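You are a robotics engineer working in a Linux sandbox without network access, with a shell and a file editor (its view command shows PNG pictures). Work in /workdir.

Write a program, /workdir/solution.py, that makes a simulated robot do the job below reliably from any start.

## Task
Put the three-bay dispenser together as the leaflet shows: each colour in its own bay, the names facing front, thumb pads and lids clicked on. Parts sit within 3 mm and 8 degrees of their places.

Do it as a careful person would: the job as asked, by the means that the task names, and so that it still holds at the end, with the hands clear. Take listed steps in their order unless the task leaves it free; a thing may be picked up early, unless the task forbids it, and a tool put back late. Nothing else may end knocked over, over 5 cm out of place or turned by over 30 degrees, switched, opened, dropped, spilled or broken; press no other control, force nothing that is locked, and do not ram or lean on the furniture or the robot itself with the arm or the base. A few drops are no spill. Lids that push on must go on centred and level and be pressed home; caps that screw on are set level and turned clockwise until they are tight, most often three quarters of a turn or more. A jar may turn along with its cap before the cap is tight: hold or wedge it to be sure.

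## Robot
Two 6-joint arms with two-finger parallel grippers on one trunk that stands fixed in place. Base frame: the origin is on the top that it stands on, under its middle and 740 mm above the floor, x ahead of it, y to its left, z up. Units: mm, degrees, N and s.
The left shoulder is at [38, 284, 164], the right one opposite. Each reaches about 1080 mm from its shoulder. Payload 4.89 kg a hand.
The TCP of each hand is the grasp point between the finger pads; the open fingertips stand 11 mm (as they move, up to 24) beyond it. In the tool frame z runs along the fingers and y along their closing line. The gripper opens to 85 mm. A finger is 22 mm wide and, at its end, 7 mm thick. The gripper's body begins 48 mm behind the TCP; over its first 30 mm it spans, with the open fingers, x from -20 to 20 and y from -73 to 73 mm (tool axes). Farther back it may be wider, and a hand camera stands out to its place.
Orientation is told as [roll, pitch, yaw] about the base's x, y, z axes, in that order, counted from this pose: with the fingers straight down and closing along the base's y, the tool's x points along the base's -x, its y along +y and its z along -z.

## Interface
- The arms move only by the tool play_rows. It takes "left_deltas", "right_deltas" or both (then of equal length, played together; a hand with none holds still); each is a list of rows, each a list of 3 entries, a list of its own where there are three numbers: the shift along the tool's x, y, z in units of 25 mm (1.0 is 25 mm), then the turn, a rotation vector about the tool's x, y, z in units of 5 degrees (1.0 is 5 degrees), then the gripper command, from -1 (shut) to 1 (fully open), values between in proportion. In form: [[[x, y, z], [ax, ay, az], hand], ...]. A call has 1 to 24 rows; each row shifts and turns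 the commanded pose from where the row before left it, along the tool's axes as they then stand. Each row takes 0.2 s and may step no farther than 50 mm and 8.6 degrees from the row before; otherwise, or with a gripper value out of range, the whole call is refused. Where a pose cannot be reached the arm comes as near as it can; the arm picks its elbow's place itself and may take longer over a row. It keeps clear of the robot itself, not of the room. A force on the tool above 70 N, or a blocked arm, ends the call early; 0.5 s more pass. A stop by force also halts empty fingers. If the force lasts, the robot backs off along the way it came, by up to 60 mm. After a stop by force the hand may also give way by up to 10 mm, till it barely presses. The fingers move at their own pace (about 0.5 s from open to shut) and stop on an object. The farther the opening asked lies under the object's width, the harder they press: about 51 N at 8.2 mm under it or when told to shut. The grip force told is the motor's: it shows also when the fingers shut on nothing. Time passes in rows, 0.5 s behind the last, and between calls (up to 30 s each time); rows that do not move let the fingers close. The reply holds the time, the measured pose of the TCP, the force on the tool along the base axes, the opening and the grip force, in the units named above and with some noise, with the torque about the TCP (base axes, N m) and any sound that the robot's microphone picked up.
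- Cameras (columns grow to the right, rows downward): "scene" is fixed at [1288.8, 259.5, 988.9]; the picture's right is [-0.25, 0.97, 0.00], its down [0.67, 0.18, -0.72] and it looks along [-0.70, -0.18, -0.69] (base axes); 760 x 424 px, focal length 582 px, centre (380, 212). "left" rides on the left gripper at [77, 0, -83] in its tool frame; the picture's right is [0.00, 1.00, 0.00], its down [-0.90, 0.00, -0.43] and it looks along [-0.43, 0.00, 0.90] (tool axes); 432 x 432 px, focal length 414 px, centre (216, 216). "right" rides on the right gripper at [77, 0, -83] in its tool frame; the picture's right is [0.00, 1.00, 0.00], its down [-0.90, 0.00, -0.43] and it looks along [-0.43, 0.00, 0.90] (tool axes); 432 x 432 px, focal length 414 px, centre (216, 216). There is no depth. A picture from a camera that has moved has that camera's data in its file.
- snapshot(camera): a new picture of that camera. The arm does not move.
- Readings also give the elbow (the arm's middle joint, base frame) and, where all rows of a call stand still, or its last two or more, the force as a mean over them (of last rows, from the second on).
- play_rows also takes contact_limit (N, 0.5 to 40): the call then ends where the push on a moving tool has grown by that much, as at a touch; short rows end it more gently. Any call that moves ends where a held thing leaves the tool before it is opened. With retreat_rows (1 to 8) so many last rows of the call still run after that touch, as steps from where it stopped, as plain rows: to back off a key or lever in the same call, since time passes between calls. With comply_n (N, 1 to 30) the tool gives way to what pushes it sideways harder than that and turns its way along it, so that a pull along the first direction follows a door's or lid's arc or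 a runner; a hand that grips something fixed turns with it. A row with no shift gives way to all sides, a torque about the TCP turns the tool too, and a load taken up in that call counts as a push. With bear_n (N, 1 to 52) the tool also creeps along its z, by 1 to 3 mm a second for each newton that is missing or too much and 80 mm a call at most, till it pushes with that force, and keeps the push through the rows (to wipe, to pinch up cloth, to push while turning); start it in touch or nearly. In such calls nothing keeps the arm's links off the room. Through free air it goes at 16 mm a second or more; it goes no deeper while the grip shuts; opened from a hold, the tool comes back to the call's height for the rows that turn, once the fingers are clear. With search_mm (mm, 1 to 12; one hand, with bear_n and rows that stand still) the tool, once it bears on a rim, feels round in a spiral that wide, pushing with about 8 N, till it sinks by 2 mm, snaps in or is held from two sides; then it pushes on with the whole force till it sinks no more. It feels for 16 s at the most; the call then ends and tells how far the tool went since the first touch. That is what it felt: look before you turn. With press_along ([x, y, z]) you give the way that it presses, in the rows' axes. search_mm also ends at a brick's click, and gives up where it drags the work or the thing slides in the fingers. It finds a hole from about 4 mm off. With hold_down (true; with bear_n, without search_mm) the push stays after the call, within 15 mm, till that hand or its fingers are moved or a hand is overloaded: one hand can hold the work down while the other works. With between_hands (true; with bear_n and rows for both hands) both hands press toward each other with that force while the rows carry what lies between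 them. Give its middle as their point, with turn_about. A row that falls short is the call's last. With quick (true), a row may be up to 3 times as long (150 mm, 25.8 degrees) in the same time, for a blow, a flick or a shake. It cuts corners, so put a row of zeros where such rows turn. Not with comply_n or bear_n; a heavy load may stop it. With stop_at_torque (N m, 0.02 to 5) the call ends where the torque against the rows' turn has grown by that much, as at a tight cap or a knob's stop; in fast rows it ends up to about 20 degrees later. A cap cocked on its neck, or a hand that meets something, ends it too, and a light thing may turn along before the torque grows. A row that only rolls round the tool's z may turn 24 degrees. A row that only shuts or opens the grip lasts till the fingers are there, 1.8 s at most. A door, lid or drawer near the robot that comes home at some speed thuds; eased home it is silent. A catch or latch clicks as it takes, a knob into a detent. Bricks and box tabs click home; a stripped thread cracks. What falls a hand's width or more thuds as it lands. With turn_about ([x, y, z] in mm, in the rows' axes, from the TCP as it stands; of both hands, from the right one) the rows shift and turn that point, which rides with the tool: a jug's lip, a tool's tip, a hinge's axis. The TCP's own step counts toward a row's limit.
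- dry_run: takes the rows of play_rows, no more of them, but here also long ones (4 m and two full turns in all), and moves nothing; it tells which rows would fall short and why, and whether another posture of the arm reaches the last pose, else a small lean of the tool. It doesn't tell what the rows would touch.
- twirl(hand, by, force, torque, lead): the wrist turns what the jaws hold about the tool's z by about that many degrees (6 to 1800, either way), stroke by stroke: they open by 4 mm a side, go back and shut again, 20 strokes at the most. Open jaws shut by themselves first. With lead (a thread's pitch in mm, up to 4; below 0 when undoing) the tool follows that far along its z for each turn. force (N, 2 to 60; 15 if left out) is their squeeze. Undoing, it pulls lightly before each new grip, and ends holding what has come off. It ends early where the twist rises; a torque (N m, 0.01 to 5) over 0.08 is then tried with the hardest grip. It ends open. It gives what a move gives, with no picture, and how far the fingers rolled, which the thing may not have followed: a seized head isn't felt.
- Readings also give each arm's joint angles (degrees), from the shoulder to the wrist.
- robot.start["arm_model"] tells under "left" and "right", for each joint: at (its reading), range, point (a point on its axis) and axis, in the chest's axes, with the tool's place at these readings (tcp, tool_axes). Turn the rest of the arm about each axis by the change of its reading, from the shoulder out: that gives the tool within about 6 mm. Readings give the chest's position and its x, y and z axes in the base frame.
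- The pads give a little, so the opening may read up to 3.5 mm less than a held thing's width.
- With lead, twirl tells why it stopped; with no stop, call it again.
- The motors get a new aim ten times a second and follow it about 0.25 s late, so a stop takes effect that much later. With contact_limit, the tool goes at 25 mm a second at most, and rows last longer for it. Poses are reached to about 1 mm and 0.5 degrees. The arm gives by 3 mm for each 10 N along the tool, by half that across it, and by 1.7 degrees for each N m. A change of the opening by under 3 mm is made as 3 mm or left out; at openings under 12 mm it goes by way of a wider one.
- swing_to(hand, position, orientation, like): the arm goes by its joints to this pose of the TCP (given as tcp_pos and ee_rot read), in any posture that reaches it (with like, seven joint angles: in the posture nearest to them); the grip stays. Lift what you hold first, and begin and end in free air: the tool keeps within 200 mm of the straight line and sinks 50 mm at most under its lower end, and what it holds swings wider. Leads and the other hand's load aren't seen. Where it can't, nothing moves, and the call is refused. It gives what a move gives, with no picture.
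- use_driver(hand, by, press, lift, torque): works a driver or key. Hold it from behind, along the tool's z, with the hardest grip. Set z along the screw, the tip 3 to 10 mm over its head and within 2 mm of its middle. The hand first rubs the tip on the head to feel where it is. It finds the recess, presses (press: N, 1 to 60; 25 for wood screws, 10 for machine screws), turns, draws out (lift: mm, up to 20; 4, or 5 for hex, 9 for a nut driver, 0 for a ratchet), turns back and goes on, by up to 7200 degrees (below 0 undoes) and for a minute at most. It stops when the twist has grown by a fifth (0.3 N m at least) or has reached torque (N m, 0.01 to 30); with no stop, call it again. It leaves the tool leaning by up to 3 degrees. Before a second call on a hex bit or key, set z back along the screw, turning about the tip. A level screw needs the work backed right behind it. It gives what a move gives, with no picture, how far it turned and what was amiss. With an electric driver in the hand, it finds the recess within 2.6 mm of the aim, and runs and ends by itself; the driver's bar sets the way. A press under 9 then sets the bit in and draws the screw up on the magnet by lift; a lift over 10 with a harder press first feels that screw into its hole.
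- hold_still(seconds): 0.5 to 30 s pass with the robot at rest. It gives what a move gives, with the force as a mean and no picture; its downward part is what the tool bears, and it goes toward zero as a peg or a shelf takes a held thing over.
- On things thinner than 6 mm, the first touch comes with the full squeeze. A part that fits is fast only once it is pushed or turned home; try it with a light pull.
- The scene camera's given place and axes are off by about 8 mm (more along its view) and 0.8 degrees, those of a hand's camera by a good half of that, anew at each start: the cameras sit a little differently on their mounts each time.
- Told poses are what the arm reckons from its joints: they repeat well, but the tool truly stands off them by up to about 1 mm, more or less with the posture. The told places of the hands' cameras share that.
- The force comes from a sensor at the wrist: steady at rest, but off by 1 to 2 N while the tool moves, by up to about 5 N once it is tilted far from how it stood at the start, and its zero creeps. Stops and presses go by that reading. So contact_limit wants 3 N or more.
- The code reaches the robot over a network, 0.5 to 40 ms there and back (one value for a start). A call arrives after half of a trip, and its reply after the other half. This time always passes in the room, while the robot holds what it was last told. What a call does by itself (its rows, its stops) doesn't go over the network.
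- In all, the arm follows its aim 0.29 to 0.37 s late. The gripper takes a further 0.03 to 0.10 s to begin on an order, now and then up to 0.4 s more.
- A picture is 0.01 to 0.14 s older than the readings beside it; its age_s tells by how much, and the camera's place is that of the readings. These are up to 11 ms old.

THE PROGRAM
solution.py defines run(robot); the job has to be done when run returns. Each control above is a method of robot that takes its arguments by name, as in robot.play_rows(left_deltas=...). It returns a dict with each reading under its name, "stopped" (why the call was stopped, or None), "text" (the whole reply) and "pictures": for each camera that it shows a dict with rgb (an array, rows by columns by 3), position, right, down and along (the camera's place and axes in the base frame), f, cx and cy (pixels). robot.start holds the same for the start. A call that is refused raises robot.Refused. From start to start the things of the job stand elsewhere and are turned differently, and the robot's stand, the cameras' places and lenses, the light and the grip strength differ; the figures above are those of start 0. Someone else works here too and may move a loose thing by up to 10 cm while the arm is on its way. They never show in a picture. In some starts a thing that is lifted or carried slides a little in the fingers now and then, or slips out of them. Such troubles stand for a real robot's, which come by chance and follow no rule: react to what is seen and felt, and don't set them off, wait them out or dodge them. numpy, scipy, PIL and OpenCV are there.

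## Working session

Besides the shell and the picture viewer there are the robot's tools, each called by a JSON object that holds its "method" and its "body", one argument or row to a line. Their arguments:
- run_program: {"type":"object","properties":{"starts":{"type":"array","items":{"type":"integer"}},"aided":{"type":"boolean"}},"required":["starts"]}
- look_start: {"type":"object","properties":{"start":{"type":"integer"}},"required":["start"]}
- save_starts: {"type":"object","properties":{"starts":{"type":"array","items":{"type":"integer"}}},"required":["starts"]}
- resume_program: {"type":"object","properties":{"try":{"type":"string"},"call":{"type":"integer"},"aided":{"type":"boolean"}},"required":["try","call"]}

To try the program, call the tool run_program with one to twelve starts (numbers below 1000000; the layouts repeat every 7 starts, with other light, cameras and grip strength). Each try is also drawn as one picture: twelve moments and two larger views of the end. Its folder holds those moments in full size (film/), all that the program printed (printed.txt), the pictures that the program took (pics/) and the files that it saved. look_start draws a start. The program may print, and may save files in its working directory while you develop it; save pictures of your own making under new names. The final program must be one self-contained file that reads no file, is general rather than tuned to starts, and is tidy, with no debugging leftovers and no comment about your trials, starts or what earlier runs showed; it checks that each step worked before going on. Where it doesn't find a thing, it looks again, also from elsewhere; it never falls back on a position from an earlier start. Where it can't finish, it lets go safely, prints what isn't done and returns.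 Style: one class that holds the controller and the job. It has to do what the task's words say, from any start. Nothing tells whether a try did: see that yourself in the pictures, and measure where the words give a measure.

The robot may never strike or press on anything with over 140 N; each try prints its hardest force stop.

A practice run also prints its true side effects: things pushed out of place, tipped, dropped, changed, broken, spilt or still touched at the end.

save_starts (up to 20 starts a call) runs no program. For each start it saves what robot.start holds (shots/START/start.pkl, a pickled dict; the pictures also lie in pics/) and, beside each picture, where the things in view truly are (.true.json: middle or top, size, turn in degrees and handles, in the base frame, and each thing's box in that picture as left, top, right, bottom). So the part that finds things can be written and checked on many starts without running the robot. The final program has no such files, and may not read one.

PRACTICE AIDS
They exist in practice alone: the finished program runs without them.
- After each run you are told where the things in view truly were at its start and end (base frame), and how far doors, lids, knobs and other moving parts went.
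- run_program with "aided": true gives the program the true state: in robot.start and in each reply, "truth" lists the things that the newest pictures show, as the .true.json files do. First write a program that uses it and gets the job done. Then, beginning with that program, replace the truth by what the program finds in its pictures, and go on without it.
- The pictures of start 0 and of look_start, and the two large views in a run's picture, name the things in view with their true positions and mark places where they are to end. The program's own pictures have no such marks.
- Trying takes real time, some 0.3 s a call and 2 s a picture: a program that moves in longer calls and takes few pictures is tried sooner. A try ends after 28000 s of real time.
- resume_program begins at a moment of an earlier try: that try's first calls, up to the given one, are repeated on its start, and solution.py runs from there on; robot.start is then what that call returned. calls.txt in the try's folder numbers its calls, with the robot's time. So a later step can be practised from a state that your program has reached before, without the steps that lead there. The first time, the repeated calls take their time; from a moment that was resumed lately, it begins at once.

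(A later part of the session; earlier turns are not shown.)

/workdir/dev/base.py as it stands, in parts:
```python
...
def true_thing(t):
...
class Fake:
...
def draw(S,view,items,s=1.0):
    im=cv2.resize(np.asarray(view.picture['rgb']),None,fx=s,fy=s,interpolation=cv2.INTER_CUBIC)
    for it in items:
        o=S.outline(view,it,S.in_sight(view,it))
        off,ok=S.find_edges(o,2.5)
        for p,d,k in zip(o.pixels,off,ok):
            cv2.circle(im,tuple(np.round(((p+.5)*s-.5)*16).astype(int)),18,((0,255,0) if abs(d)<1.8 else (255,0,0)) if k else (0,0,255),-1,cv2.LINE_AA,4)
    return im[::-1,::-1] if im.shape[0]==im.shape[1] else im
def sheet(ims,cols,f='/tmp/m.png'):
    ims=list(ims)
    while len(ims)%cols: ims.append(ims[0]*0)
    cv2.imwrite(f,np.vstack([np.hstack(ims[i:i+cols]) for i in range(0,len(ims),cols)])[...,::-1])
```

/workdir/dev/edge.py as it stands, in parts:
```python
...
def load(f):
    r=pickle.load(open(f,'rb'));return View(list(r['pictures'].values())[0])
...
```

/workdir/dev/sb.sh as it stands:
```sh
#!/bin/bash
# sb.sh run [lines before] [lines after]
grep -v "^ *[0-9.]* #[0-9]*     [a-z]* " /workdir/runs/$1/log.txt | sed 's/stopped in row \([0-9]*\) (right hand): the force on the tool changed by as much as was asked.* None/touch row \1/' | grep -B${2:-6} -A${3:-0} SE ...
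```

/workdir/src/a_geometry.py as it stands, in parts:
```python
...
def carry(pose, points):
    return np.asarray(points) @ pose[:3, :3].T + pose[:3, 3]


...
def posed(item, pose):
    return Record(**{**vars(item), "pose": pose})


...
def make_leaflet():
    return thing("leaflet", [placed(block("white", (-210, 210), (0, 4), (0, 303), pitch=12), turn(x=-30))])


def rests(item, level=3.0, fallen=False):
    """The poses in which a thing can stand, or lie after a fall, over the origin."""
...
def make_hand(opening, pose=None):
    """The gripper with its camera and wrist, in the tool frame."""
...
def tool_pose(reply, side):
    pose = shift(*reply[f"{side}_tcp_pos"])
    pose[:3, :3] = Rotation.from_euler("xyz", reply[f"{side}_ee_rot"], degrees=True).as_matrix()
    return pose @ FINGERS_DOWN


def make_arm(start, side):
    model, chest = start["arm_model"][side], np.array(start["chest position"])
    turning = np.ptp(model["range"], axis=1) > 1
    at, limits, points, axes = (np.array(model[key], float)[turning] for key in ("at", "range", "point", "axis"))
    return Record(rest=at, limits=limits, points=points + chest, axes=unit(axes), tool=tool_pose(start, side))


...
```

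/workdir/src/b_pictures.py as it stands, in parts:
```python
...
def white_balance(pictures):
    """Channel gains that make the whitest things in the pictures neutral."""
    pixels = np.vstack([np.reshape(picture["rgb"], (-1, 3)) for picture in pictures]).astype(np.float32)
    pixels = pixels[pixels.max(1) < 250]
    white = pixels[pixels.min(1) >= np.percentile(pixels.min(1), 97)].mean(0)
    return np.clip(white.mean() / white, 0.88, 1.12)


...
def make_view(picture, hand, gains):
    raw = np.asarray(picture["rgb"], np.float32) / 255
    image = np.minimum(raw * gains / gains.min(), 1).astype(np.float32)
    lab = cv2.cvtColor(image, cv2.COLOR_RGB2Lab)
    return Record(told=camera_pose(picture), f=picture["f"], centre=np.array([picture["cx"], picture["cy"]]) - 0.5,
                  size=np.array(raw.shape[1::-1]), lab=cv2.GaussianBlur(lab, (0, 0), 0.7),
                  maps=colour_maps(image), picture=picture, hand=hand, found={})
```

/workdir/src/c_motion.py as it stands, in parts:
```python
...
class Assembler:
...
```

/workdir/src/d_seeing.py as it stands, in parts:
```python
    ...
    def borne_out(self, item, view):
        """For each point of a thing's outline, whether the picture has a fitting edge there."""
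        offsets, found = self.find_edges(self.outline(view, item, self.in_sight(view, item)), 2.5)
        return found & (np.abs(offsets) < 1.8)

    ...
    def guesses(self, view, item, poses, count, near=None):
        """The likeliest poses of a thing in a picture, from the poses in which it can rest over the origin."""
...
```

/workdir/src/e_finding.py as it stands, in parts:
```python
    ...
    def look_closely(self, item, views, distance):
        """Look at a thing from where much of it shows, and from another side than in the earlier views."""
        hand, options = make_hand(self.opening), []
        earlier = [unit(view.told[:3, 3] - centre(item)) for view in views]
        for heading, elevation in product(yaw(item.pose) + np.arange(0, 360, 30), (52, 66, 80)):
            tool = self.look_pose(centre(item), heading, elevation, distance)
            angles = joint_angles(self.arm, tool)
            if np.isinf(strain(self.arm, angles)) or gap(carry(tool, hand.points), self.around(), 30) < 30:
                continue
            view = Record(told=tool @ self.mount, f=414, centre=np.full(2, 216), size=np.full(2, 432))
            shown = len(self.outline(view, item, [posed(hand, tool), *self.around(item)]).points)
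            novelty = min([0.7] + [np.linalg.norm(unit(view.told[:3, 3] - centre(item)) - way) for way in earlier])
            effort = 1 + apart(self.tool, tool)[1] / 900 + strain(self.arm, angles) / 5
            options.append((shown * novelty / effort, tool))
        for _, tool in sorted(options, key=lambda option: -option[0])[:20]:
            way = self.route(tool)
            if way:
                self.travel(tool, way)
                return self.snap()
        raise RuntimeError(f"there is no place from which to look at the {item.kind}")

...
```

```bash
cd /workdir && cat > /tmp/a.py <<'E'
exec(open('/workdir/dev/base.py').read())
for n in range(7):
    st=Fake(n).start
    print(n,st['left_tcp_pos'],st['right_tcp_pos'],st['chest position'],make_arm(st,'left').points[0],make_arm(st,'right').points[0])
st=Fake(0).start
for s in('left','right'):
    a=make_arm(st,s); print(a.points); print(a.axes); print(st[s+'_elbow'])
import json
for n in range(7):
    t=json.load(open(glob.glob(f'shots/{n}/pics/*scene.true.json')[0]))
    t=t['things'] if isinstance(t,dict) else t
    print(n,[(x['name'],x.get('centre') or x.get('top'),x.get('size'),x.get('yaw')) for x in t if not any(k in x['name'] for k in('pump','pad','chamber','frame'))])
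E
python3 /tmp/a.py
```

```text
0 [519.9, 210.2, 355.2] [512.6, -227.1, 285.8] [0.1, -0.2, 164.0] [ 60.1 419.8 164. ] [  60.1 -420.2  164. ]
1 [515.6, 220.3, 322.9] [653.3, -281.6, 271.8] [0.1, -0.0, 163.9] [ 60.1 420.  163.9] [  60.1 -420.   163.9]
2 [370.1, 117.9, 342.0] [653.5, -281.8, 272.4] [0.0, -0.1, 164.0] [ 60.  419.9 164. ] [  60.  -420.1  164. ]
3 [467.3, 308.4, 352.5] [541.2, -146.6, 302.4] [-0.1, -0.0, 164.0] [ 59.9 420.  164. ] [  59.9 -420.   164. ]
4 [463.6, 314.9, 308.7] [471.0, -58.9, 375.7] [0.1, 0.1, 163.9] [ 60.1 420.1 163.9] [  60.1 -419.9  163.9]
5 [330.2, 205.2, 350.4] [654.0, -282.1, 271.9] [-0.1, 0.1, 164.0] [ 59.9 420.1 164. ] [  59.9 -419.9  164. ]
6 [495.5, 261.7, 326.3] [535.1, -169.2, 372.7] [0.1, 0.2, 164.0] [ 60.1 420.2 164. ] [  60.1 -419.8  164. ]
[[ 60.1 419.8 164. ]
 [ 38.2 283.5 164. ]
 [ 54.5 413.6 589. ]
 [441.5 351.5 597.4]
 [421.3 226.1 597.4]
 [520.  210.2 497.4]]
[[ 0.    0.   -1.  ]
 [ 0.16  0.99  0.  ]
 [ 0.16  0.99  0.  ]
 [-0.16 -0.99  0.  ]
 [ 0.99 -0.16 -0.  ]
 [ 0.    0.    1.  ]]
[55.1, 414.0, 588.9]
[[  60.1 -420.2  164. ]
 [  42.6 -283.3  164. ]
 [  45.8 -415.   588.8]
 [ 429.9 -365.9  527.8]
 [ 413.8 -239.9  527.8]
 [ 512.9 -227.2  427.7]]
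[[ 0.    0.    1.  ]
 [-0.13  0.99  0.  ]
 [-0.13  0.99  0.  ]
 [ 0.13 -0.99  0.  ]
 [-0.99 -0.13  0.  ]
 [-0.    0.   -1.  ]]
[46.1, -415.2, 588.9]
0 [('dispenser tray', [573.0, 198.0, 6.0], [290.0, 220.0, 11.0], 45.0), ('dispenser leaflet', [189.0, 244.0, 133.0], [420.0, 193.0, 265.0], 56.0)]
1 [('dispenser tray', [573.0, 198.0, 6.0], [290.0, 220.0, 11.0], 45.0), ('dispenser leaflet', [207.0, 257.0, 133.0], [420.0, 193.0, 265.0], 44.0)]
2 [('dispenser leaflet', [177.0, 245.0, 133.0], [420.0, 193.0, 265.0], 38.0), ('dispenser tray', [580.0, 188.0, 6.0], [290.0, 220.0, 11.0], 46.0)]
3 [('dispenser tray', [561.0, 284.0, 6.0], [290.0, 220.0, 11.0], 44.0), ('dispenser leaflet', [201.0, 248.0, 133.0], [420.0, 193.0, 265.0], 56.0)]
4 [('dispenser leaflet', [240.0, 300.0, 133.0], [420.0, 193.0, 265.0], 56.0), ('dispenser tray', [588.0, 256.0, 6.0], [290.0, 220.0, 11.0], 45.0)]
5 [('dispenser leaflet', [146.0, 238.0, 133.0], [420.0, 193.0, 265.0], 53.0), ('dispenser tray', [573.0, 269.0, 6.0], [290.0, 220.0, 11.0], 45.0)]
6 [('dispenser tray', [573.0, 198.0, 6.0], [290.0, 220.0, 11.0], 45.0), ('dispenser leaflet', [181.0, 237.0, 133.0], [420.0, 193.0, 265.0], 51.0)]
```

```bash
cd /workdir && python3 -c "
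import cv2,glob,numpy as np
ims=[cv2.imread(glob.glob(f'shots/{n}/pics/*scene.png')[0]) for n in range(7)]
ims=[i[0:424,150:760] for i in ims]; ims.append(ims[0]*0); ims.append(ims[0]*0)
m=np.vstack([np.hstack(ims[i:i+3]) for i in (0,3,6)])
cv2.imwrite('/tmp/m.png',cv2.resize(m,None,fx=.85,fy=.85,interpolation=cv2.INTER_AREA))"
```

```text
(no output)
```

View /tmp/m.png

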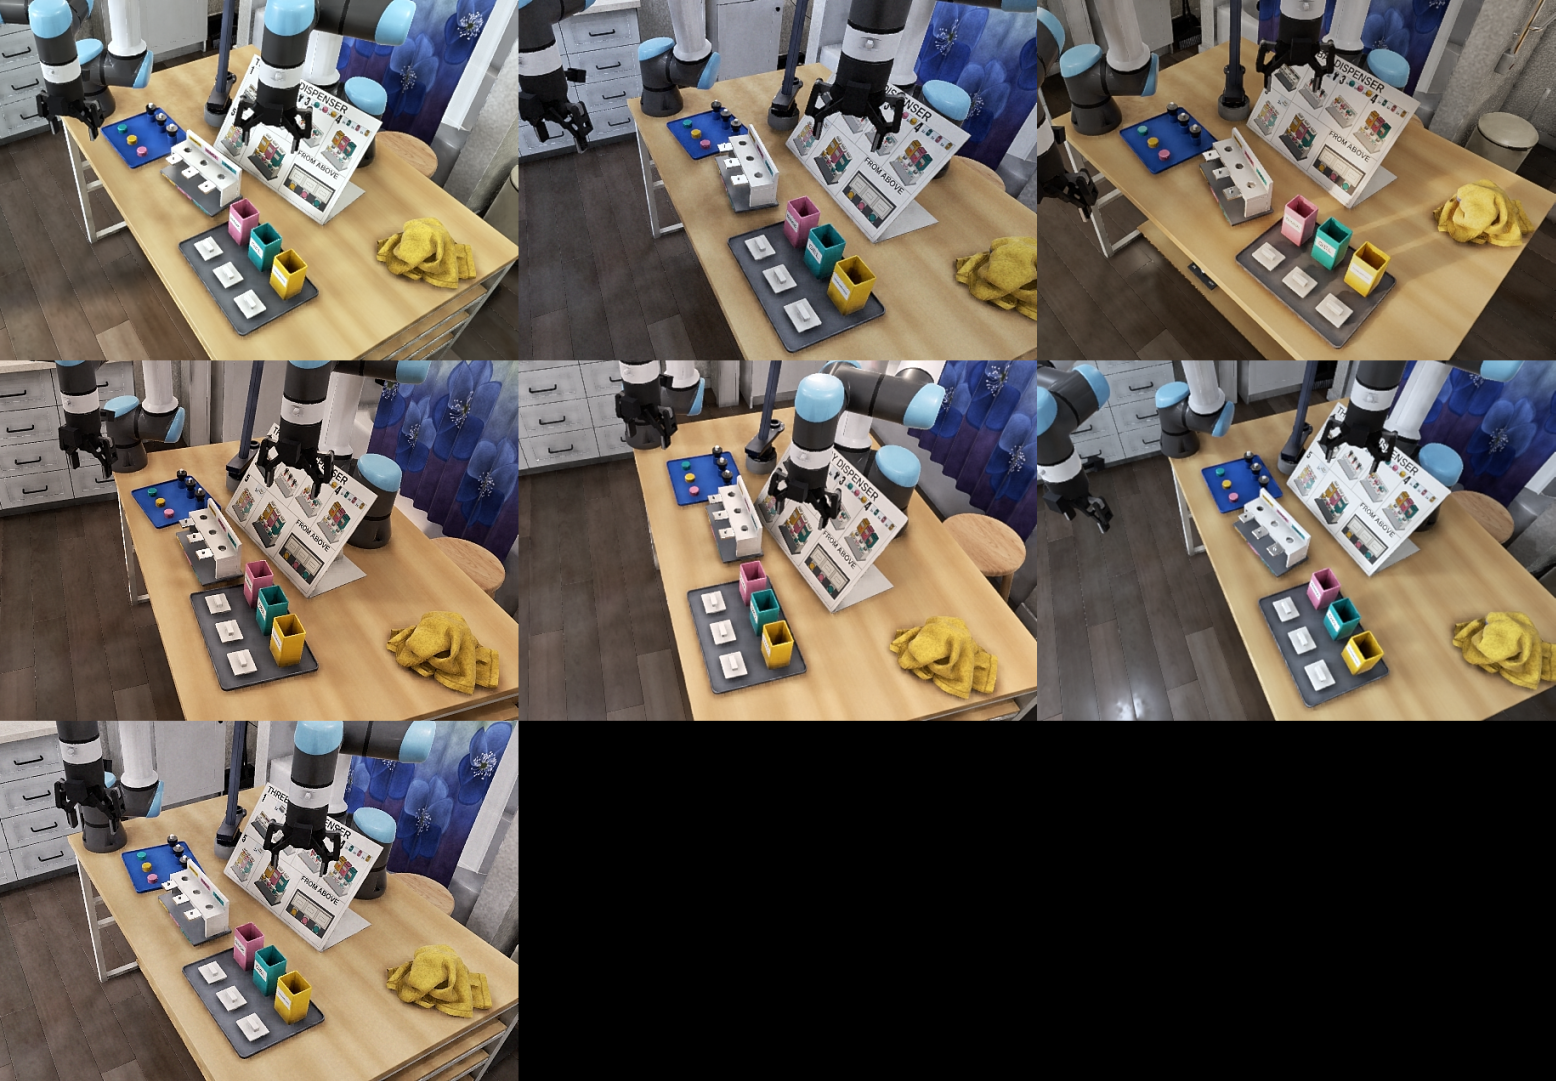

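```bash
cd /workdir && for r in 011_start0 011_start2 012_start0 012_start1 012_start2 012_start3 012_start4 012_start5 012_start6 013_start13 013_start3 013_start4 013_start5 013_start7 013_start8 013_start9; do echo "$r: $(grep SETBACK runs/$r/log.txt | head -3 | sed 's/RuntimeError//; s/\[.*//' | tr '\n' ';' | cut -c1-260)"; done; grep -B8 -A3 "frame is no longer" runs/013_*/log.txt | cut -c1-220 | head -40
```

```text
011_start0:   76.0 #37 SETBACK ('there is no way to take the pump') ; 110.4 #55 SETBACK ('there is no way to take the pump') ; 307.0 #202 SETBACK ('the frame is no longer where it was') ;
011_start2:   83.7 #35 SETBACK ('there is no way to take the pump') ; 186.0 #99 SETBACK ('there is no way to take the pump') ; 337.9 #203 SETBACK ('the frame is no longer where it was') ;
012_start0:  488.5 #422 SETBACK ('the lid is no longer where it was') ;
012_start1: 
012_start2:  276.6 #221 SETBACK ('the pad is no longer where it was') ;
012_start3:  563.8 #485 SETBACK ('there is no way to take the lid') ;
012_start4:  511.8 #448 SETBACK ('there is no way to take the lid') ; 544.9 #479 SETBACK ('there is no way to take the lid') ;
012_start5:  515.8 #455 SETBACK ('there is no way to take the lid') ; 558.0 #493 SETBACK ('there is no way to take the lid') ;
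012_start6: 
013_start13: 
013_start3: 
013_start4:  234.7 #189 SETBACK ('the pad is no longer where it was') ; 320.2 #265 SETBACK ('the hand met something') ; 357.3 #291 SETBACK ('the hand met something') ;
013_start5: 
013_start7: 
013_start8:  398.6 #357 SETBACK ('the pad does not seem to sit in its seat') ;
013_start9:  310.8 #250 SETBACK ('the arm fell short') ; 561.7 #471 SETBACK ('the lid is no longer where it was') ;
```

```bash
cd /workdir && dev/sb.sh 013_start4 7 3 | cut -c1-210; echo; dev/sb.sh 013_start8 12 3 | cut -c1-210; echo;  dev/sb.sh 013_start9 5 2 | cut -c1-210
```

```text
 224.0 #181   look[32] pad heading -59 elev 66
 224.0 #181   rank 2 best 36 rival 3 hollow [0.0] at [ 231.  -111.6   12.2] err [-0.  -0.6 -0.8] lean 0.0/0 yaw 0.9/45.0
 228.5 #184   look[33] pad heading 61 elev 66
 228.5 #184   rank 2 best 76 rival -2 hollow [0.0, 0.0] at [ 230.7 -111.1   13.4] err [-0.3 -0.1  0.4] lean 0.0/0 yaw 0.8/45.0
 228.5 #184  examined pad pink ['38/38', '38/38'] at [ 230.7 -111.1   13.4] err [-0.3 -0.1  0.4] lean 0.0/0 yaw 0.8/45.0
 228.5 #186  plan 12 ('w', 30, 'tilt', 0, 'yaw -59 -> -46', 'lean 0', '[339.4  43.1  76.5]')
 234.7 #189   follow[34] pad False 0/38 moved [0. 0. 0.] [ 0. -0. -0.] at [ 230.7 -111.1   13.4] err [ 35.7 -55.1   0.4] lean 0.0/0 yaw 0.8/45.0
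 234.7 #189 SETBACK RuntimeError('the pad is no longer where it was') ['pick', 'pick']
 245.0 #200 frame True (['5/15', '4/13'], 'at [312.2  71.4  56. ] err [ 1.2 -0.6  0. ] lean 0.0/0 yaw 43.9/44.0', ('yellow', 'pink', 'teal'), (array([ 1.7,  4.5, -6.2]), array([ 0. , -0.1,  0. ])))
 245.0 #200 parts True 3 leaflet [348.9 290.7]
 245.0 #200 ===== pad 2 cpu 44
--
 311.3 #256   rank 2 best 36 rival 13 hollow [0.0] at [194.  -53.7  12.1] err [ 1.  -0.7 -0.9] lean 0.0/0 yaw -0.4/45.0
 315.2 #259   look[46] pad heading 29 elev 52
 315.2 #259   rank 2 best 70 rival -14 hollow [0.0, 0.0] at [193.8 -53.3  13. ] err [ 0.8 -0.3 -0. ] lean 0.0/0 yaw -0.4/45.0
 315.2 #259  examined pad pink ['35/38', '38/38'] at [193.8 -53.3  13. ] err [ 0.8 -0.3 -0. ] lean 0.0/0 yaw -0.4/45.0
 315.2 #261  plan 12 ('w', 30, 'tilt', 0, 'yaw 30 -> -46', 'lean 0', '[339.3  43.4  76.5]')
 318.6 #264   follow[47] pad True 36/38 moved [0.1 0.5 0. ] [-0.  0. -0.] at [193.8 -52.8  13. ] err [0.8 0.2 0. ] lean 0.0/0 yaw -0.4/45.0
 320.2 #265    ! play_rows touch row 5 [0.5, -0.2, 0.1]
 320.2 #265 SETBACK RuntimeError('the hand met something') ['pick', 'pick', 'move']
 329.3 #276 frame True (['41/41', '37/56'], 'at [312.1  71.5  56. ] err [ 1.1 -0.5  0. ] lean 0.0/0 yaw 44.1/44.0', ('yellow', 'pink', 'teal'), (array([ 1.7,  4.5, -6.2]), array([ 0. , -0.1,  0. ])))
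 329.3 #276 parts True 3 leaflet [348.9 290.7]
 329.3 #276 ===== pad 1 cpu 56
--
 341.8 #279   rank 2 best 38 rival 3 hollow [0.0] at [193.1 -53.1  12.4] err [ 0.1  0.9 -0.6] lean 0.0/0 yaw -0.7/45.0
 346.5 #282   look[52] pad heading -61 elev 66
 346.5 #282   rank 2 best 76 rival -2 hollow [0.0, 0.0] at [192.9 -53.4  13.4] err [-0.1  0.6  0.4] lean 0.0/0 yaw -1.1/45.0
 346.5 #282  examined pad pink ['38/38', '38/38'] at [192.9 -53.4  13.4] err [-0.1  0.6  0.4] lean 0.0/0 yaw -1.1/45.0
 346.5 #284  plan 12 ('w', 30, 'tilt', 0, 'yaw 59 -> -46', 'lean 0', '[339.3  43.4  76.5]')
 352.4 #287   follow[53] pad True 37/38 moved [0.2 0.3 0. ] [0.  0.  0.2] at [193.1 -53.1  13.4] err [0.1 0.9 0.4] lean 0.0/0 yaw -1.0/45.0
 357.3 #291    ! play_rows touch row 6 [1.0, -0.8, 2.0]
 357.3 #291 SETBACK RuntimeError('the hand met something') ['pick', 'pick', 'move']
 366.4 #302 frame True (['36/47', '31/31'], 'at [312.1  71.5  56. ] err [ 1.1 -0.5  0. ] lean 0.0/0 yaw 44.1/44.0', ('yellow', 'pink', 'teal'), (array([ 1.7,  4.5, -6.2]), array([ 0. , -0.1,  0. ])))
 366.4 #302 parts True 3 leaflet [348.9 290.7]
 366.4 #302 ===== pad 1 cpu 66

 385.7 #344   follow[46] pad False 3/38 moved [0. 0. 0.] [-0. -0. -0.] at [427.5 -21.3 115.6] err [-3.5  4.7  6.6] lean 10.0/10 yaw -114.0/-62.0
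 385.7 #344   follow[46] pad False 11/38 moved [0. 0. 0.] [0. 0. 0.] at [430.5 -25.5 107.1] err [-0.5  0.5 -1.9] lean 10.0/10 yaw -114.0/-62.0
 385.7 #344   follow[46] pad True 14/38 moved [ 2.2 -3.2  0.5] [ 4.5 -2.5  0. ] at [430.4 -25.6 108.3] err [-0.6  0.4 -0.7] lean 5.2/10 yaw -114.0/-62.0
 385.7 #344   follow[46] pad False 1/38 moved [0. 0. 0.] [-0. -0. -0.] at [426.1 -19.4 109.1] err [-4.9  6.6  0.1] lean 10.0/10 yaw -114.0/-62.0
 385.7 #344   follow[46] pad False 5/38 moved [0. 0. 0.] [0. 0. 0.] at [429.1 -23.5 100.5] err [-1.9  2.5 -8.5] lean 10.0/10 yaw -114.0/-62.0
 385.7 #344   follow[46] pad False 1/38 moved [0. 0. 0.] [-0. -0.  0.] at [426.8 -20.4 101.2] err [-4.2  5.6 -7.8] lean 0.2/10 yaw -114.0/-62.0
 385.7 #344   follow[46] pad False 4/38 moved [0. 0. 0.] [-0. -0. -0.] at [424.7 -17.4 102.5] err [-6.3  8.6 -6.5] lean 10.0/10 yaw -114.0/-62.0
 385.7 #344   follow[46] frame True 105/134 moved [ 0.1  0.7 -0. ] [ 0.   0.  -0.1] at [335.1 -12.9  56. ] err [ 2.1  1.1 -0. ] lean 0.0/0 yaw 35.6/36.0
 391.3 #348    ! play_rows touch row 6 [-1.2, -0.1, 1.0]
 396.2 #354   push 18 -> 3.5 click False 4.0:1(-2,1) 4.0:7(-3,-0) 4.0:12(-4,-1) 3.9:14(-5,-1) 3.7:16(-3,0) 3.5:18(-2,2) 3.2:0(-1,2) xy [0.3 0.5]
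 398.6 #357   follow[47] frame True 278/295 moved [-1.1 -0.3  0. ] [0.  0.  0.3] at [334.  -13.2  56. ] err [ 1.   0.8 -0. ] lean 0.0/0 yaw 35.9/36.0
 398.6 #357   follow[47] pad True 23/38 moved [-1.5  4.9  0.5] [-0.1  0.  -0.1] at [413.3   0.8  85.5] err [ 0.3  1.8 -4.5] lean 0.1/29 yaw -114.5/-64.0
 398.6 #357 SETBACK RuntimeError('the pad does not seem to sit in its seat') ['check']
 434.4 #371   look[51] frame heading 66 elev 66
 439.2 #374   look[52] frame heading -173 elev 66
 439.2 #374 frame True (['478/510', '488/506'], 'at [334.7 -14.5  56. ] err [ 1.7 -0.5 -0. ] lean 0.0/0 yaw 35.7/36.0', ('yellow', 'pink', 'teal'), (array([ 2. , -4.4,  9.2]), array([-0.5, -0.5,  0.3])))

 307.6 #245   rank 2 best 74 rival -10 hollow [0.0, 0.0] at [ 120.9 -267.8   12.8] err [-0.1  0.2 -0.2] lean 0.0/0 yaw 1.5/37.0
 307.6 #245  examined pad teal ['38/38', '37/38'] at [ 120.9 -267.8   12.8] err [-0.1  0.2 -0.2] lean 0.0/0 yaw 1.5/37.0
 307.6 #246    dry: hort: row 4, 5, 6, 7, 8, 9, 10, 11, 12, 13, 14, 15, 16, 17, 18, 19, 20, 21, 22 (row 4: the arm would meet t
 307.6 #248  plan 12 ('w', 30, 'tilt', -20, 'yaw -118 -> -66', 'lean 0', '[417.7   0.9  76.5]')
 310.8 #250    SHORT ["right hand out of reach, approached as far as the arm can: row 6 (row 6: the arm would meet the robot's body; short by 2.0 mm and 5.0 degrees)"]
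 310.8 #250 SETBACK RuntimeError('the arm fell short') ['pick', 'pick', 'travel', 'travel', 'move']
 319.6 #261 frame True (['0/0', '0/0'], 'at [337.8   7.6  56. ] err [ 0.8 -0.4 -0. ] lean 0.0/0 yaw 24.5/24.0', ('yellow', 'pink', 'teal'), (array([ 3. ,  4.8, -1.3]), array([ 0.1, -0.1, -0.4])))
 319.6 #261 parts True 3 leaflet [827.3 475.1]
--
 557.6 #466   look[76] lid heading 105 elev 52
 557.6 #466   rank 6 best 132 rival 22 hollow [0.0, 0.0] at [615.8 152.8  16.8] err [-0.2 -0.2 -0.2] lean 0.0/0 yaw 45.5/46.0
 557.6 #466  examined lid None ['66/66', '66/66'] at [615.8 152.8  16.8] err [-0.2 -0.2 -0.2] lean 0.0/0 yaw 45.5/46.0
 557.6 #468  plan 2 ('w', 14, 'tilt', 0, 'yaw 46 -> 25', 'lean 0', '[332.9  20.  185. ]')
 561.7 #471   follow[77] lid False 0/50 moved [0. 0. 0.] [-0. -0.  0.] at [615.8 152.8  16.8] err [ 63.8 -57.2  -0.2] lean 0.0/0 yaw 45.5/44.0
 561.7 #471 SETBACK RuntimeError('the lid is no longer where it was') ['pick', 'pick']
 572.3 #482 frame True (['0/0', '0/0'], 'at [337.5   8.   56. ] err [ 0.5 -0.   0. ] lean 0.0/0 yaw 24.5/24.0', ('yellow', 'pink', 'teal'), (array([ 3. ,  4.8, -1.3]), array([ 0.1, -0.1, -0.4])))
 572.3 #482 parts True 3 leaflet [827.3 475.1]
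```

```bash
cd /workdir && cat > /tmp/l.py <<'E'
import glob,re,numpy as np
T={0:(189,244,56),1:(207,257,44),2:(177,245,38),3:(201,248,56),4:(240,300,56),5:(146,238,53),6:(181,237,51)}
for f in sorted(glob.glob('runs/01[234]*/log.txt')):
    n=int(f.split('start')[1].split('/')[0]); x,y,a=T[n%7]; a=np.radians(a)
    m=re.search(r'leaflet (\[[^\]]*\]|None)',open(f).read())
    if m.group(1)=='None': print(f,None); continue
    p=np.array(m.group(1)[1:-1].split(),float)-(x,y)
    print(f.split('/')[1],np.round([p@(np.cos(a),np.sin(a)),p@(-np.sin(a),np.cos(a))]),end=' | ')
E
python3 /tmp/l.py
```

```text
012_start0 [-20. -96.] | 012_start1 [  1. -96.] | 012_start2 [-18. -94.] | 012_start3 [  3. -96.] | 012_start4 [ 51. -95.] | 012_start5 [-183.   52.] | runs/012_start6/log.txt None
013_start13 [  2. -95.] | 013_start3 [  1. -94.] | 013_start4 [ 53. -95.] | 013_start5 [-172.   53.] | 013_start7 [  3. -96.] | 013_start8 [  3. -98.] | 013_start9 [ 654. -219.] | 014_start0 [ -1. -95.] | 014_start1 [  1. -97.] | 014_start2 [  2. -97.] | 014_start3 [  1. -96.] | 014_start4 [ 93. -94.] | runs/014_start5/log.txt None
014_start6 [-17. -96.] | 014_start8 [ -1. -94.] | 
```

```bash
cd /workdir && cat > dev/t6.py <<'E'
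exec(open('/workdir/dev/base.py').read())
T={0:(189,244,56),1:(207,257,44),2:(177,245,38),3:(201,248,56),4:(240,300,56),5:(146,238,53),6:(181,237,51)}
ims=[]
for n in range(14):
    S=Assembler(Fake(n)); pic=S.robot.start['pictures']['scene']; t=time.time()
    view=make_view(pic,make_hand(85,tool_pose(S.robot.start,'left')),white_balance([pic]))
    model=make_leaflet(); res=[]
    for pose in S.guesses(view,model,rests(model,0),8):
        L=posed(model,pose); S.fit(L,[view],(20,20,0,0,0,6),reaches=(9,5,3,2,2)); b=S.borne_out(L,view)
        res.append(((2*b-1).sum(),len(b),L))
    res.sort(key=lambda r:-r[0]); L=res[0][2]
    x,y,a=T[n%7]; r=np.radians(a); p=L.pose[:2,3]-(x,y)
    print(n,[r[:2] for r in res[:4]],np.round([p@(np.cos(r),np.sin(r)),p@(-np.sin(r),np.cos(r))+96]),round(yaw(L.pose)-a,1),round(time.time()-t,1))
    ims.append(draw(S,view,[L])[:330,300:700])
sheet(ims[:12],4)
E
sed -i 's/\[r\[:2\] for r in res\[:4\]\]/[(int(q[0]),q[1]) for q in res[:4]]/' dev/t6.py; python3 dev/t6.py
```

```text
0 [(21, 55), (21, 55), (15, 57), (13, 65)] [-837.  546.] -222.9 4.0
1 [(4, 80), (2, 78), (-6, 58), (-11, 53)] [-466. -882.] -88.9 2.9
2 [(13, 51), (2, 64), (0, 64), (-12, 54)] [-499. -845.] 96.7 3.4
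3 [(71, 89), (-8, 78), (-11, 37), (-13, 73)] [-18.  24.] -0.9 3.8
4 [(25, 51), (22, 50), (20, 50), (17, 49)] [-974.  396.] -29.2 4.3
5 [(27, 49), (19, 59), (9, 81), (8, 54)] [-398.  273.] -56.2 4.1
6 [(94, 106), (-6, 66), (-15, 89), (-17, 77)] [ 7. 22.] 0.3 4.4
7 [(0, 122), (-1, 109), (-5, 53), (-15, 53)] [-361.  200.] -53.6 3.7
8 [(97, 109), (11, 43), (7, 61), (-5, 57)] [-12.  12.] -0.7 3.0
9 [(19, 57), (-2, 40), (-14, 68), (-14, 58)] [-413.  874.] -157.7 3.5
10 [(23, 69), (19, 47), (18, 64), (15, 39)] [-805.  227.] -107.8 3.8
11 [(-11, 49), (-13, 107), (-17, 65), (-19, 65)] [-630. -794.] -100.9 3.2
12 [(-16, 18), (-17, 65), (-20, 44), (-21, 59)] [ 555. -307.] -160.2 2.9
13 [(4, 62), (-13, 21), (-20, 26), (-31, 77)] [ 417. -284.] -186.0 3.0
```

View /tmp/m.png

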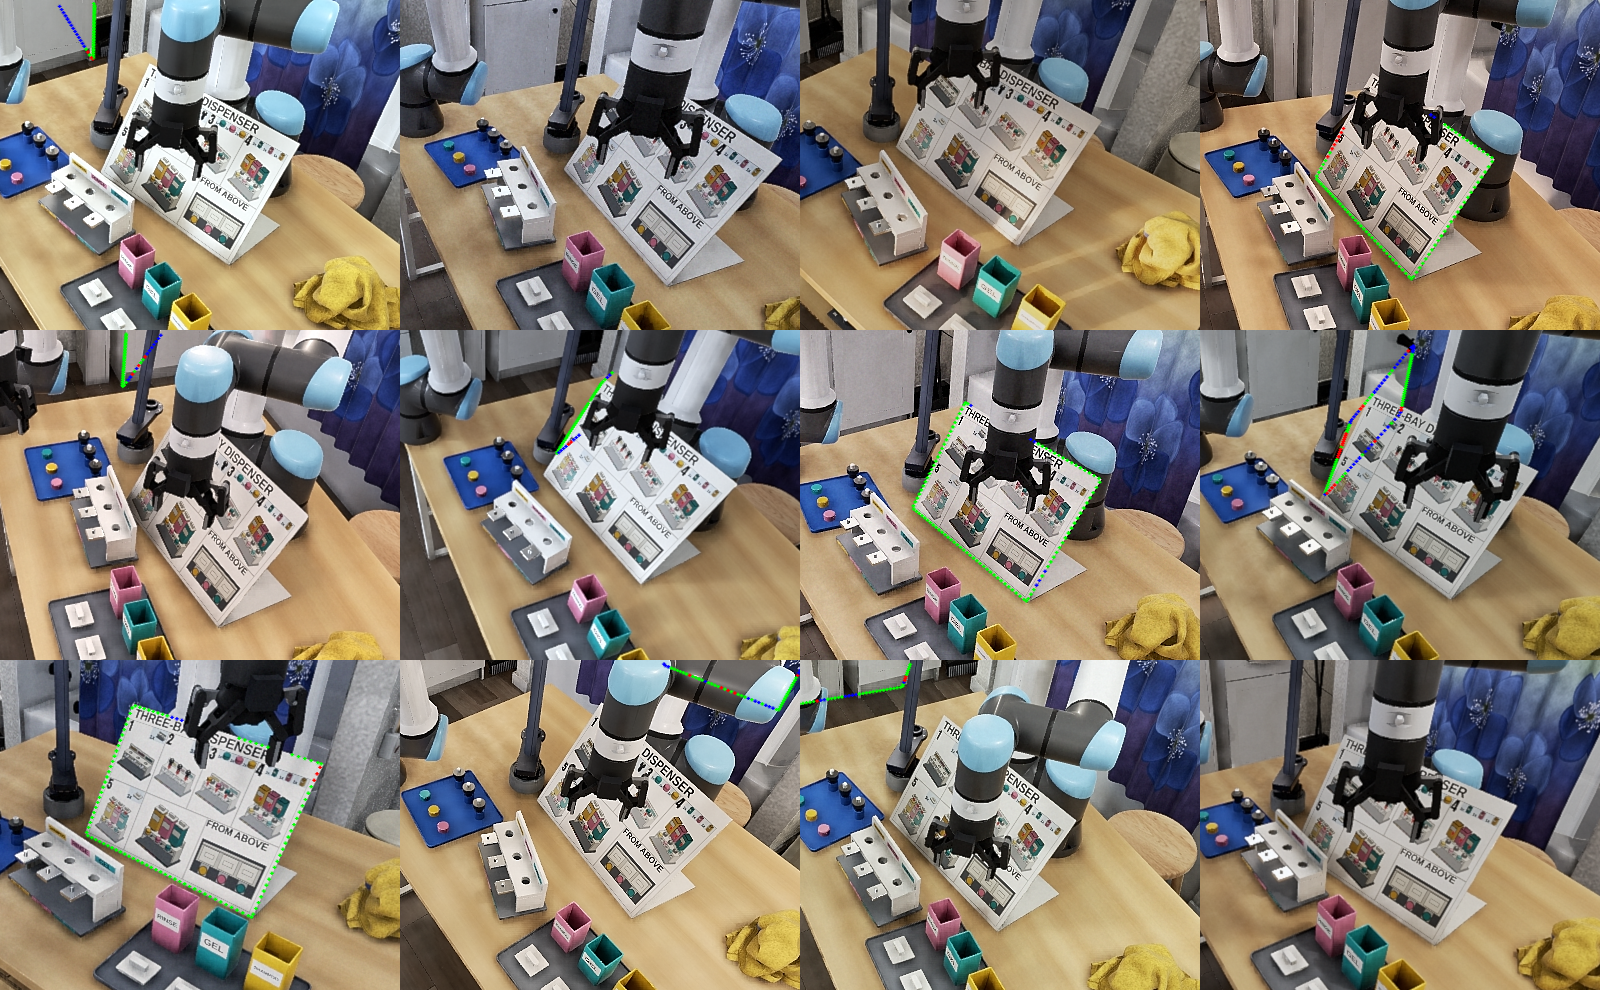

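```bash
cd /workdir && cat > dev/t6.py <<'E'
exec(open('/workdir/dev/base.py').read())
T={0:(189,244,56),1:(207,257,44),2:(177,245,38),3:(201,248,56),4:(240,300,56),5:(146,238,53),6:(181,237,51)}
ims=[]
for n in range(14):
    S=Assembler(Fake(n)); pic=S.robot.start['pictures']['scene']; t=time.time()
    view=make_view(pic,make_hand(85,tool_pose(S.robot.start,'left')),white_balance([pic]))
    model=make_leaflet(); res=[]
    fr=[true_thing(x) for x in json.load(open(glob.glob(f'/workdir/shots/{n}/pics/*scene.true.json')[0])) if x['name']=='dispenser frame'][0]
    poses=[p for p in rests(model,0) if p[:3,1]@fr.pose[:3,1]>0.7]
    for pose in S.guesses(view,model,poses,8,carry(fr.pose,(0,260,130))):
        L=posed(model,pose); S.fit(L,[view],(20,20,0,0,0,6),reaches=(9,5,3,2,2)); b=S.borne_out(L,view)
        res.append(((2*b-1).sum(),len(b),L))
    res.sort(key=lambda r:-r[0]); L=res[0][2]
    x,y,a=T[n%7]; r=np.radians(a); p=L.pose[:2,3]-(x,y)
    print(n,[(int(q[0]),q[1]) for q in res[:4]],np.round([p@(np.cos(r),np.sin(r)),p@(-np.sin(r),np.cos(r))+96]),round(yaw(L.pose)-a,1),round(time.time()-t,1))
E
python3 dev/t6.py
```

```text
Traceback (most recent call last):
  File "/workdir/dev/t6.py", line 8, in <module>
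    fr=[true_thing(x) for x in json.load(open(glob.glob(f'/workdir/shots/{n}/pics/*scene.true.json')[0])) if x['name']=='dispenser frame'][0]
                                                                                                             ~^^^^^^^^
TypeError: string indices must be integers, not 'str'
```

```bash
cd /workdir && sed -i "s/scene.true.json')\[0\])) if/scene.true.json')[0]))['things'] if/" dev/t6.py; python3 dev/t6.py
```

```text
0 [(79, 107), (79, 107), (79, 107), (42, 104)] [-11.  13.] 0.1 0.5
1 [(40, 88), (39, 87), (37, 87), (9, 89)] [-17.  38.] -2.7 0.4
2 [(89, 91), (89, 91), (15, 105), (-12, 112)] [-21.  -5.] -0.7 0.4
3 [(73, 89), (71, 89), (69, 89), (54, 90)] [-18.  24.] -0.8 0.4
4 [(55, 99), (55, 99), (55, 99), (55, 99)] [-41.  30.] 0.2 0.4
5 [(101, 101), (101, 101), (101, 101), (101, 101)] [-10.  11.] 0.7 0.4
6 [(94, 106), (94, 106), (94, 106), (1, 67)] [ 7. 22.] 0.3 0.4
7 [(75, 101), (73, 101), (73, 101), (73, 101)] [-10.  -1.] 1.0 0.4
8 [(97, 109), (97, 109), (97, 109), (52, 108)] [-12.  12.] -0.7 0.4
9 [(81, 103), (81, 103), (79, 103), (11, 105)] [-5. 12.] 0.5 0.4
10 [(49, 105), (47, 105), (47, 105), (47, 105)] [-23.  18.] -0.9 0.4
11 [(56, 106), (56, 106), (-2, 104), (-7, 91)] [  4. -14.] -0.1 0.4
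12 [(95, 95), (95, 95), (95, 95), (95, 95)] [11. -5.] -0.4 0.4
13 [(5, 93), (4, 90), (-11, 87), (-30, 100)] [ 13. -14.] 0.3 0.4
```

```bash
cd /workdir && grep -n "follow\[4[456]\]\|picked pad" runs/013_start8/log.txt | sed -n 3,30p | cut -c1-190; python3 - <<'E'
import pickle,cv2,numpy as np
d=pickle.load(open('/workdir/runs/013_start8/data.pkl','rb'))
ims=[cv2.resize(np.asarray(d[n]['picture']['rgb'])[::-1,::-1][120:340,106:326],None,fx=2.4,fy=2.4,interpolation=cv2.INTER_CUBIC) for n in (45,46,47)]
cv2.imwrite('/tmp/m.png',np.hstack(ims)[...,::-1])
E
```

```text
137: 372.0 #333   follow[44] pad True 28/38 moved [-0.6 -0.2 -0. ] [0.  0.  0.2] at [ 146.2 -277.2   12.7] err [ 0.2 -0.2 -0.3] lean 10.4/0 yaw -1.4/51.0
138: 375.3 #336   follow[45] pad True 26/38 moved [-0.9 -0.2 -0. ] [0.  0.  0.2] at [ 145.4 -277.4   12.6] err [-0.6 -0.4 -0.4] lean 10.4/0 yaw -1.2/51.0
139: 381.4 #341  picked pad w 30.4 hold [-5.   0.  30.3]
140: 385.7 #344   follow[46] pad False 13/38 moved [0. 0. 0.] [-0. -0.  0.] at [431.1 -26.2 109.2] err [ 0.1 -0.2  0.2] lean 0.2/10 yaw -114.0/-62.0
141: 385.7 #344   follow[46] pad False 4/38 moved [0. 0. 0.] [0. 0. 0.] at [436.3 -33.5 110.9] err [ 5.3 -7.5  1.9] lean 10.0/10 yaw -114.0/-62.0
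142: 385.7 #344   follow[46] pad False 0/38 moved [0. 0. 0.] [-0. -0.  0.] at [434.1 -30.4 111.6] err [ 3.1 -4.4  2.6] lean 0.2/10 yaw -114.0/-62.0
143: 385.7 #344   follow[46] pad False 5/38 moved [0. 0. 0.] [-0. -0. -0.] at [431.9 -27.4 112.9] err [ 0.9 -1.4  3.9] lean 10.0/10 yaw -114.0/-62.0
144: 385.7 #344   follow[46] pad True 23/38 moved [-2.   3.  -3.5] [-1.8  1.   0. ] at [433.  -28.6 100.8] err [ 2.  -2.6 -8.2] lean 8.0/10 yaw -114.0/-62.0
145: 385.7 #344   follow[46] pad True 19/38 moved [ 0.1  0.1 -3.7] [ 3.9 -2.3  0. ] at [432.8 -28.3 101.3] err [ 1.8 -2.3 -7.7] lean 4.5/10 yaw -114.0/-62.0
146: 385.7 #344   follow[46] pad True 14/38 moved [ 1.6 -1.9 -2.8] [ 5.9 -3.4 -0. ] at [432.1 -27.4 103.5] err [ 1.1 -1.4 -5.5] lean 3.2/10 yaw -114.0/-62.0
147: 385.7 #344   follow[46] pad True 22/38 moved [-0.5  0.9  2.5] [-1.7  1.  -0. ] at [433.  -28.8 100.3] err [ 2.  -2.8 -8.7] lean 8.1/10 yaw -114.0/-62.0
148: 385.7 #344   follow[46] pad True 19/38 moved [ 1.7 -2.   2.1] [ 3.5 -2.   0. ] at [433.  -28.6 100.6] err [ 2.  -2.6 -8.4] lean 4.1/10 yaw -114.0/-62.0
149: 385.7 #344   follow[46] pad False 5/38 moved [0. 0. 0.] [-0. -0. -0.] at [429.1 -23.5  99.7] err [-1.9  2.5 -9.3] lean 10.0/10 yaw -114.0/-62.0
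150: 385.7 #344   follow[46] pad False 15/38 moved [0. 0. 0.] [0. 0. 0.] at [431.9 -27.4 113.7] err [ 0.9 -1.4  4.7] lean 10.0/10 yaw -114.0/-62.0
151: 385.7 #344   follow[46] pad False 13/38 moved [0. 0. 0.] [-0. -0.  0.] at [429.7 -24.3 114.3] err [-1.3  1.7  5.3] lean 0.2/10 yaw -114.0/-62.0
152: 385.7 #344   follow[46] pad False 3/38 moved [0. 0. 0.] [-0. -0. -0.] at [427.5 -21.3 115.6] err [-3.5  4.7  6.6] lean 10.0/10 yaw -114.0/-62.0
153: 385.7 #344   follow[46] pad False 11/38 moved [0. 0. 0.] [0. 0. 0.] at [430.5 -25.5 107.1] err [-0.5  0.5 -1.9] lean 10.0/10 yaw -114.0/-62.0
154: 385.7 #344   follow[46] pad True 14/38 moved [ 2.2 -3.2  0.5] [ 4.5 -2.5  0. ] at [430.4 -25.6 108.3] err [-0.6  0.4 -0.7] lean 5.2/10 yaw -114.0/-62.0
155: 385.7 #344   follow[46] pad False 1/38 moved [0. 0. 0.] [-0. -0. -0.] at [426.1 -19.4 109.1] err [-4.9  6.6  0.1] lean 10.0/10 yaw -114.0/-62.0
156: 385.7 #344   follow[46] pad False 5/38 moved [0. 0. 0.] [0. 0. 0.] at [429.1 -23.5 100.5] err [-1.9  2.5 -8.5] lean 10.0/10 yaw -114.0/-62.0
157: 385.7 #344   follow[46] pad False 1/38 moved [0. 0. 0.] [-0. -0.  0.] at [426.8 -20.4 101.2] err [-4.2  5.6 -7.8] lean 0.2/10 yaw -114.0/-62.0
158: 385.7 #344   follow[46] pad False 4/38 moved [0. 0. 0.] [-0. -0. -0.] at [424.7 -17.4 102.5] err [-6.3  8.6 -6.5] lean 10.0/10 yaw -114.0/-62.0
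159: 385.7 #344   follow[46] frame True 105/134 moved [ 0.1  0.7 -0. ] [ 0.   0.  -0.1] at [335.1 -12.9  56. ] err [ 2.1  1.1 -0. ] lean 0.0/0 yaw 35.6/36.0
185: 469.3 #393  picked pad w 30.0 hold [-5.2  0.  29.5]
```

View /tmp/m.png

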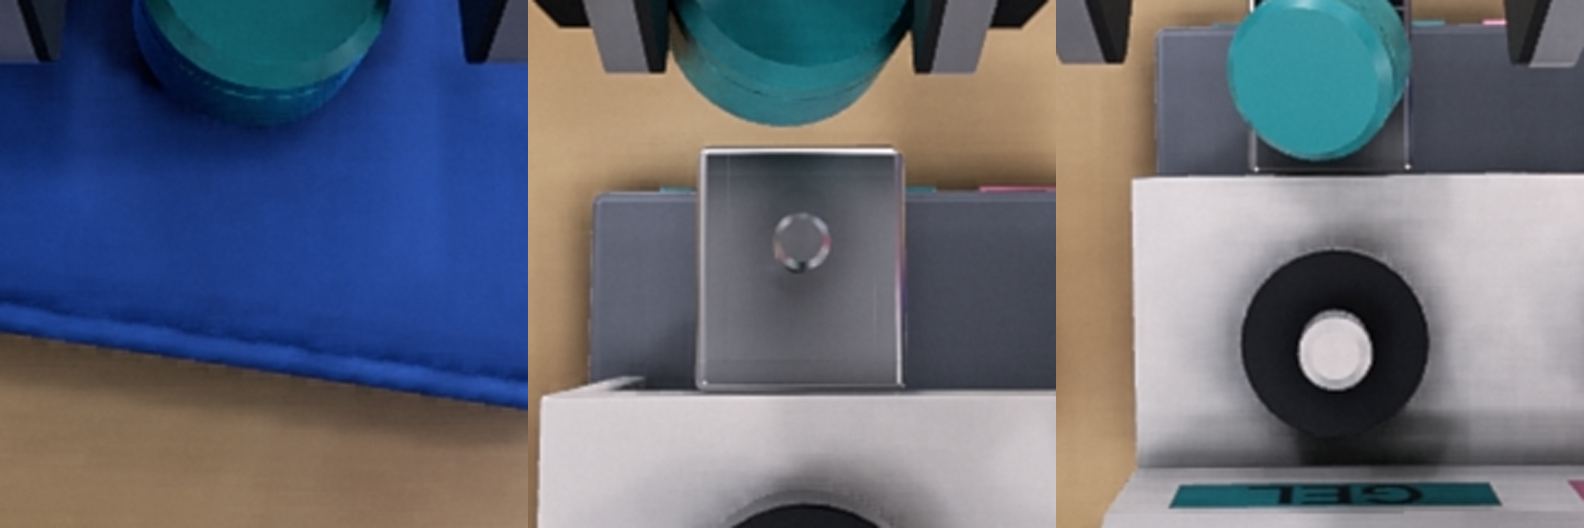

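```bash
cd /workdir && for r in runs/01[1234]_*; do python3 - $r <<'E'
import pickle,sys
try: d=pickle.load(open(sys.argv[1]+'/data.pkl','rb'))
except Exception as e: sys.exit()
last=None;out=[]
for s in d:
    for t in s['truth']:
        if t['name']=='dispenser frame':
            c=(t['centre'][0],t['centre'][1],t['yaw'])
            if last is None or max(abs(a-b) for a,b in zip(c,last))>2.5: out.append((s['t'],c)); last=c
if len(out)>1: print(sys.argv[1],out)
E
done
```

```text
runs/013_start13 [(6.2, (343.0, -14.0, 45.0)), (41.0, (318.0, 38.0, 47.0))]
```

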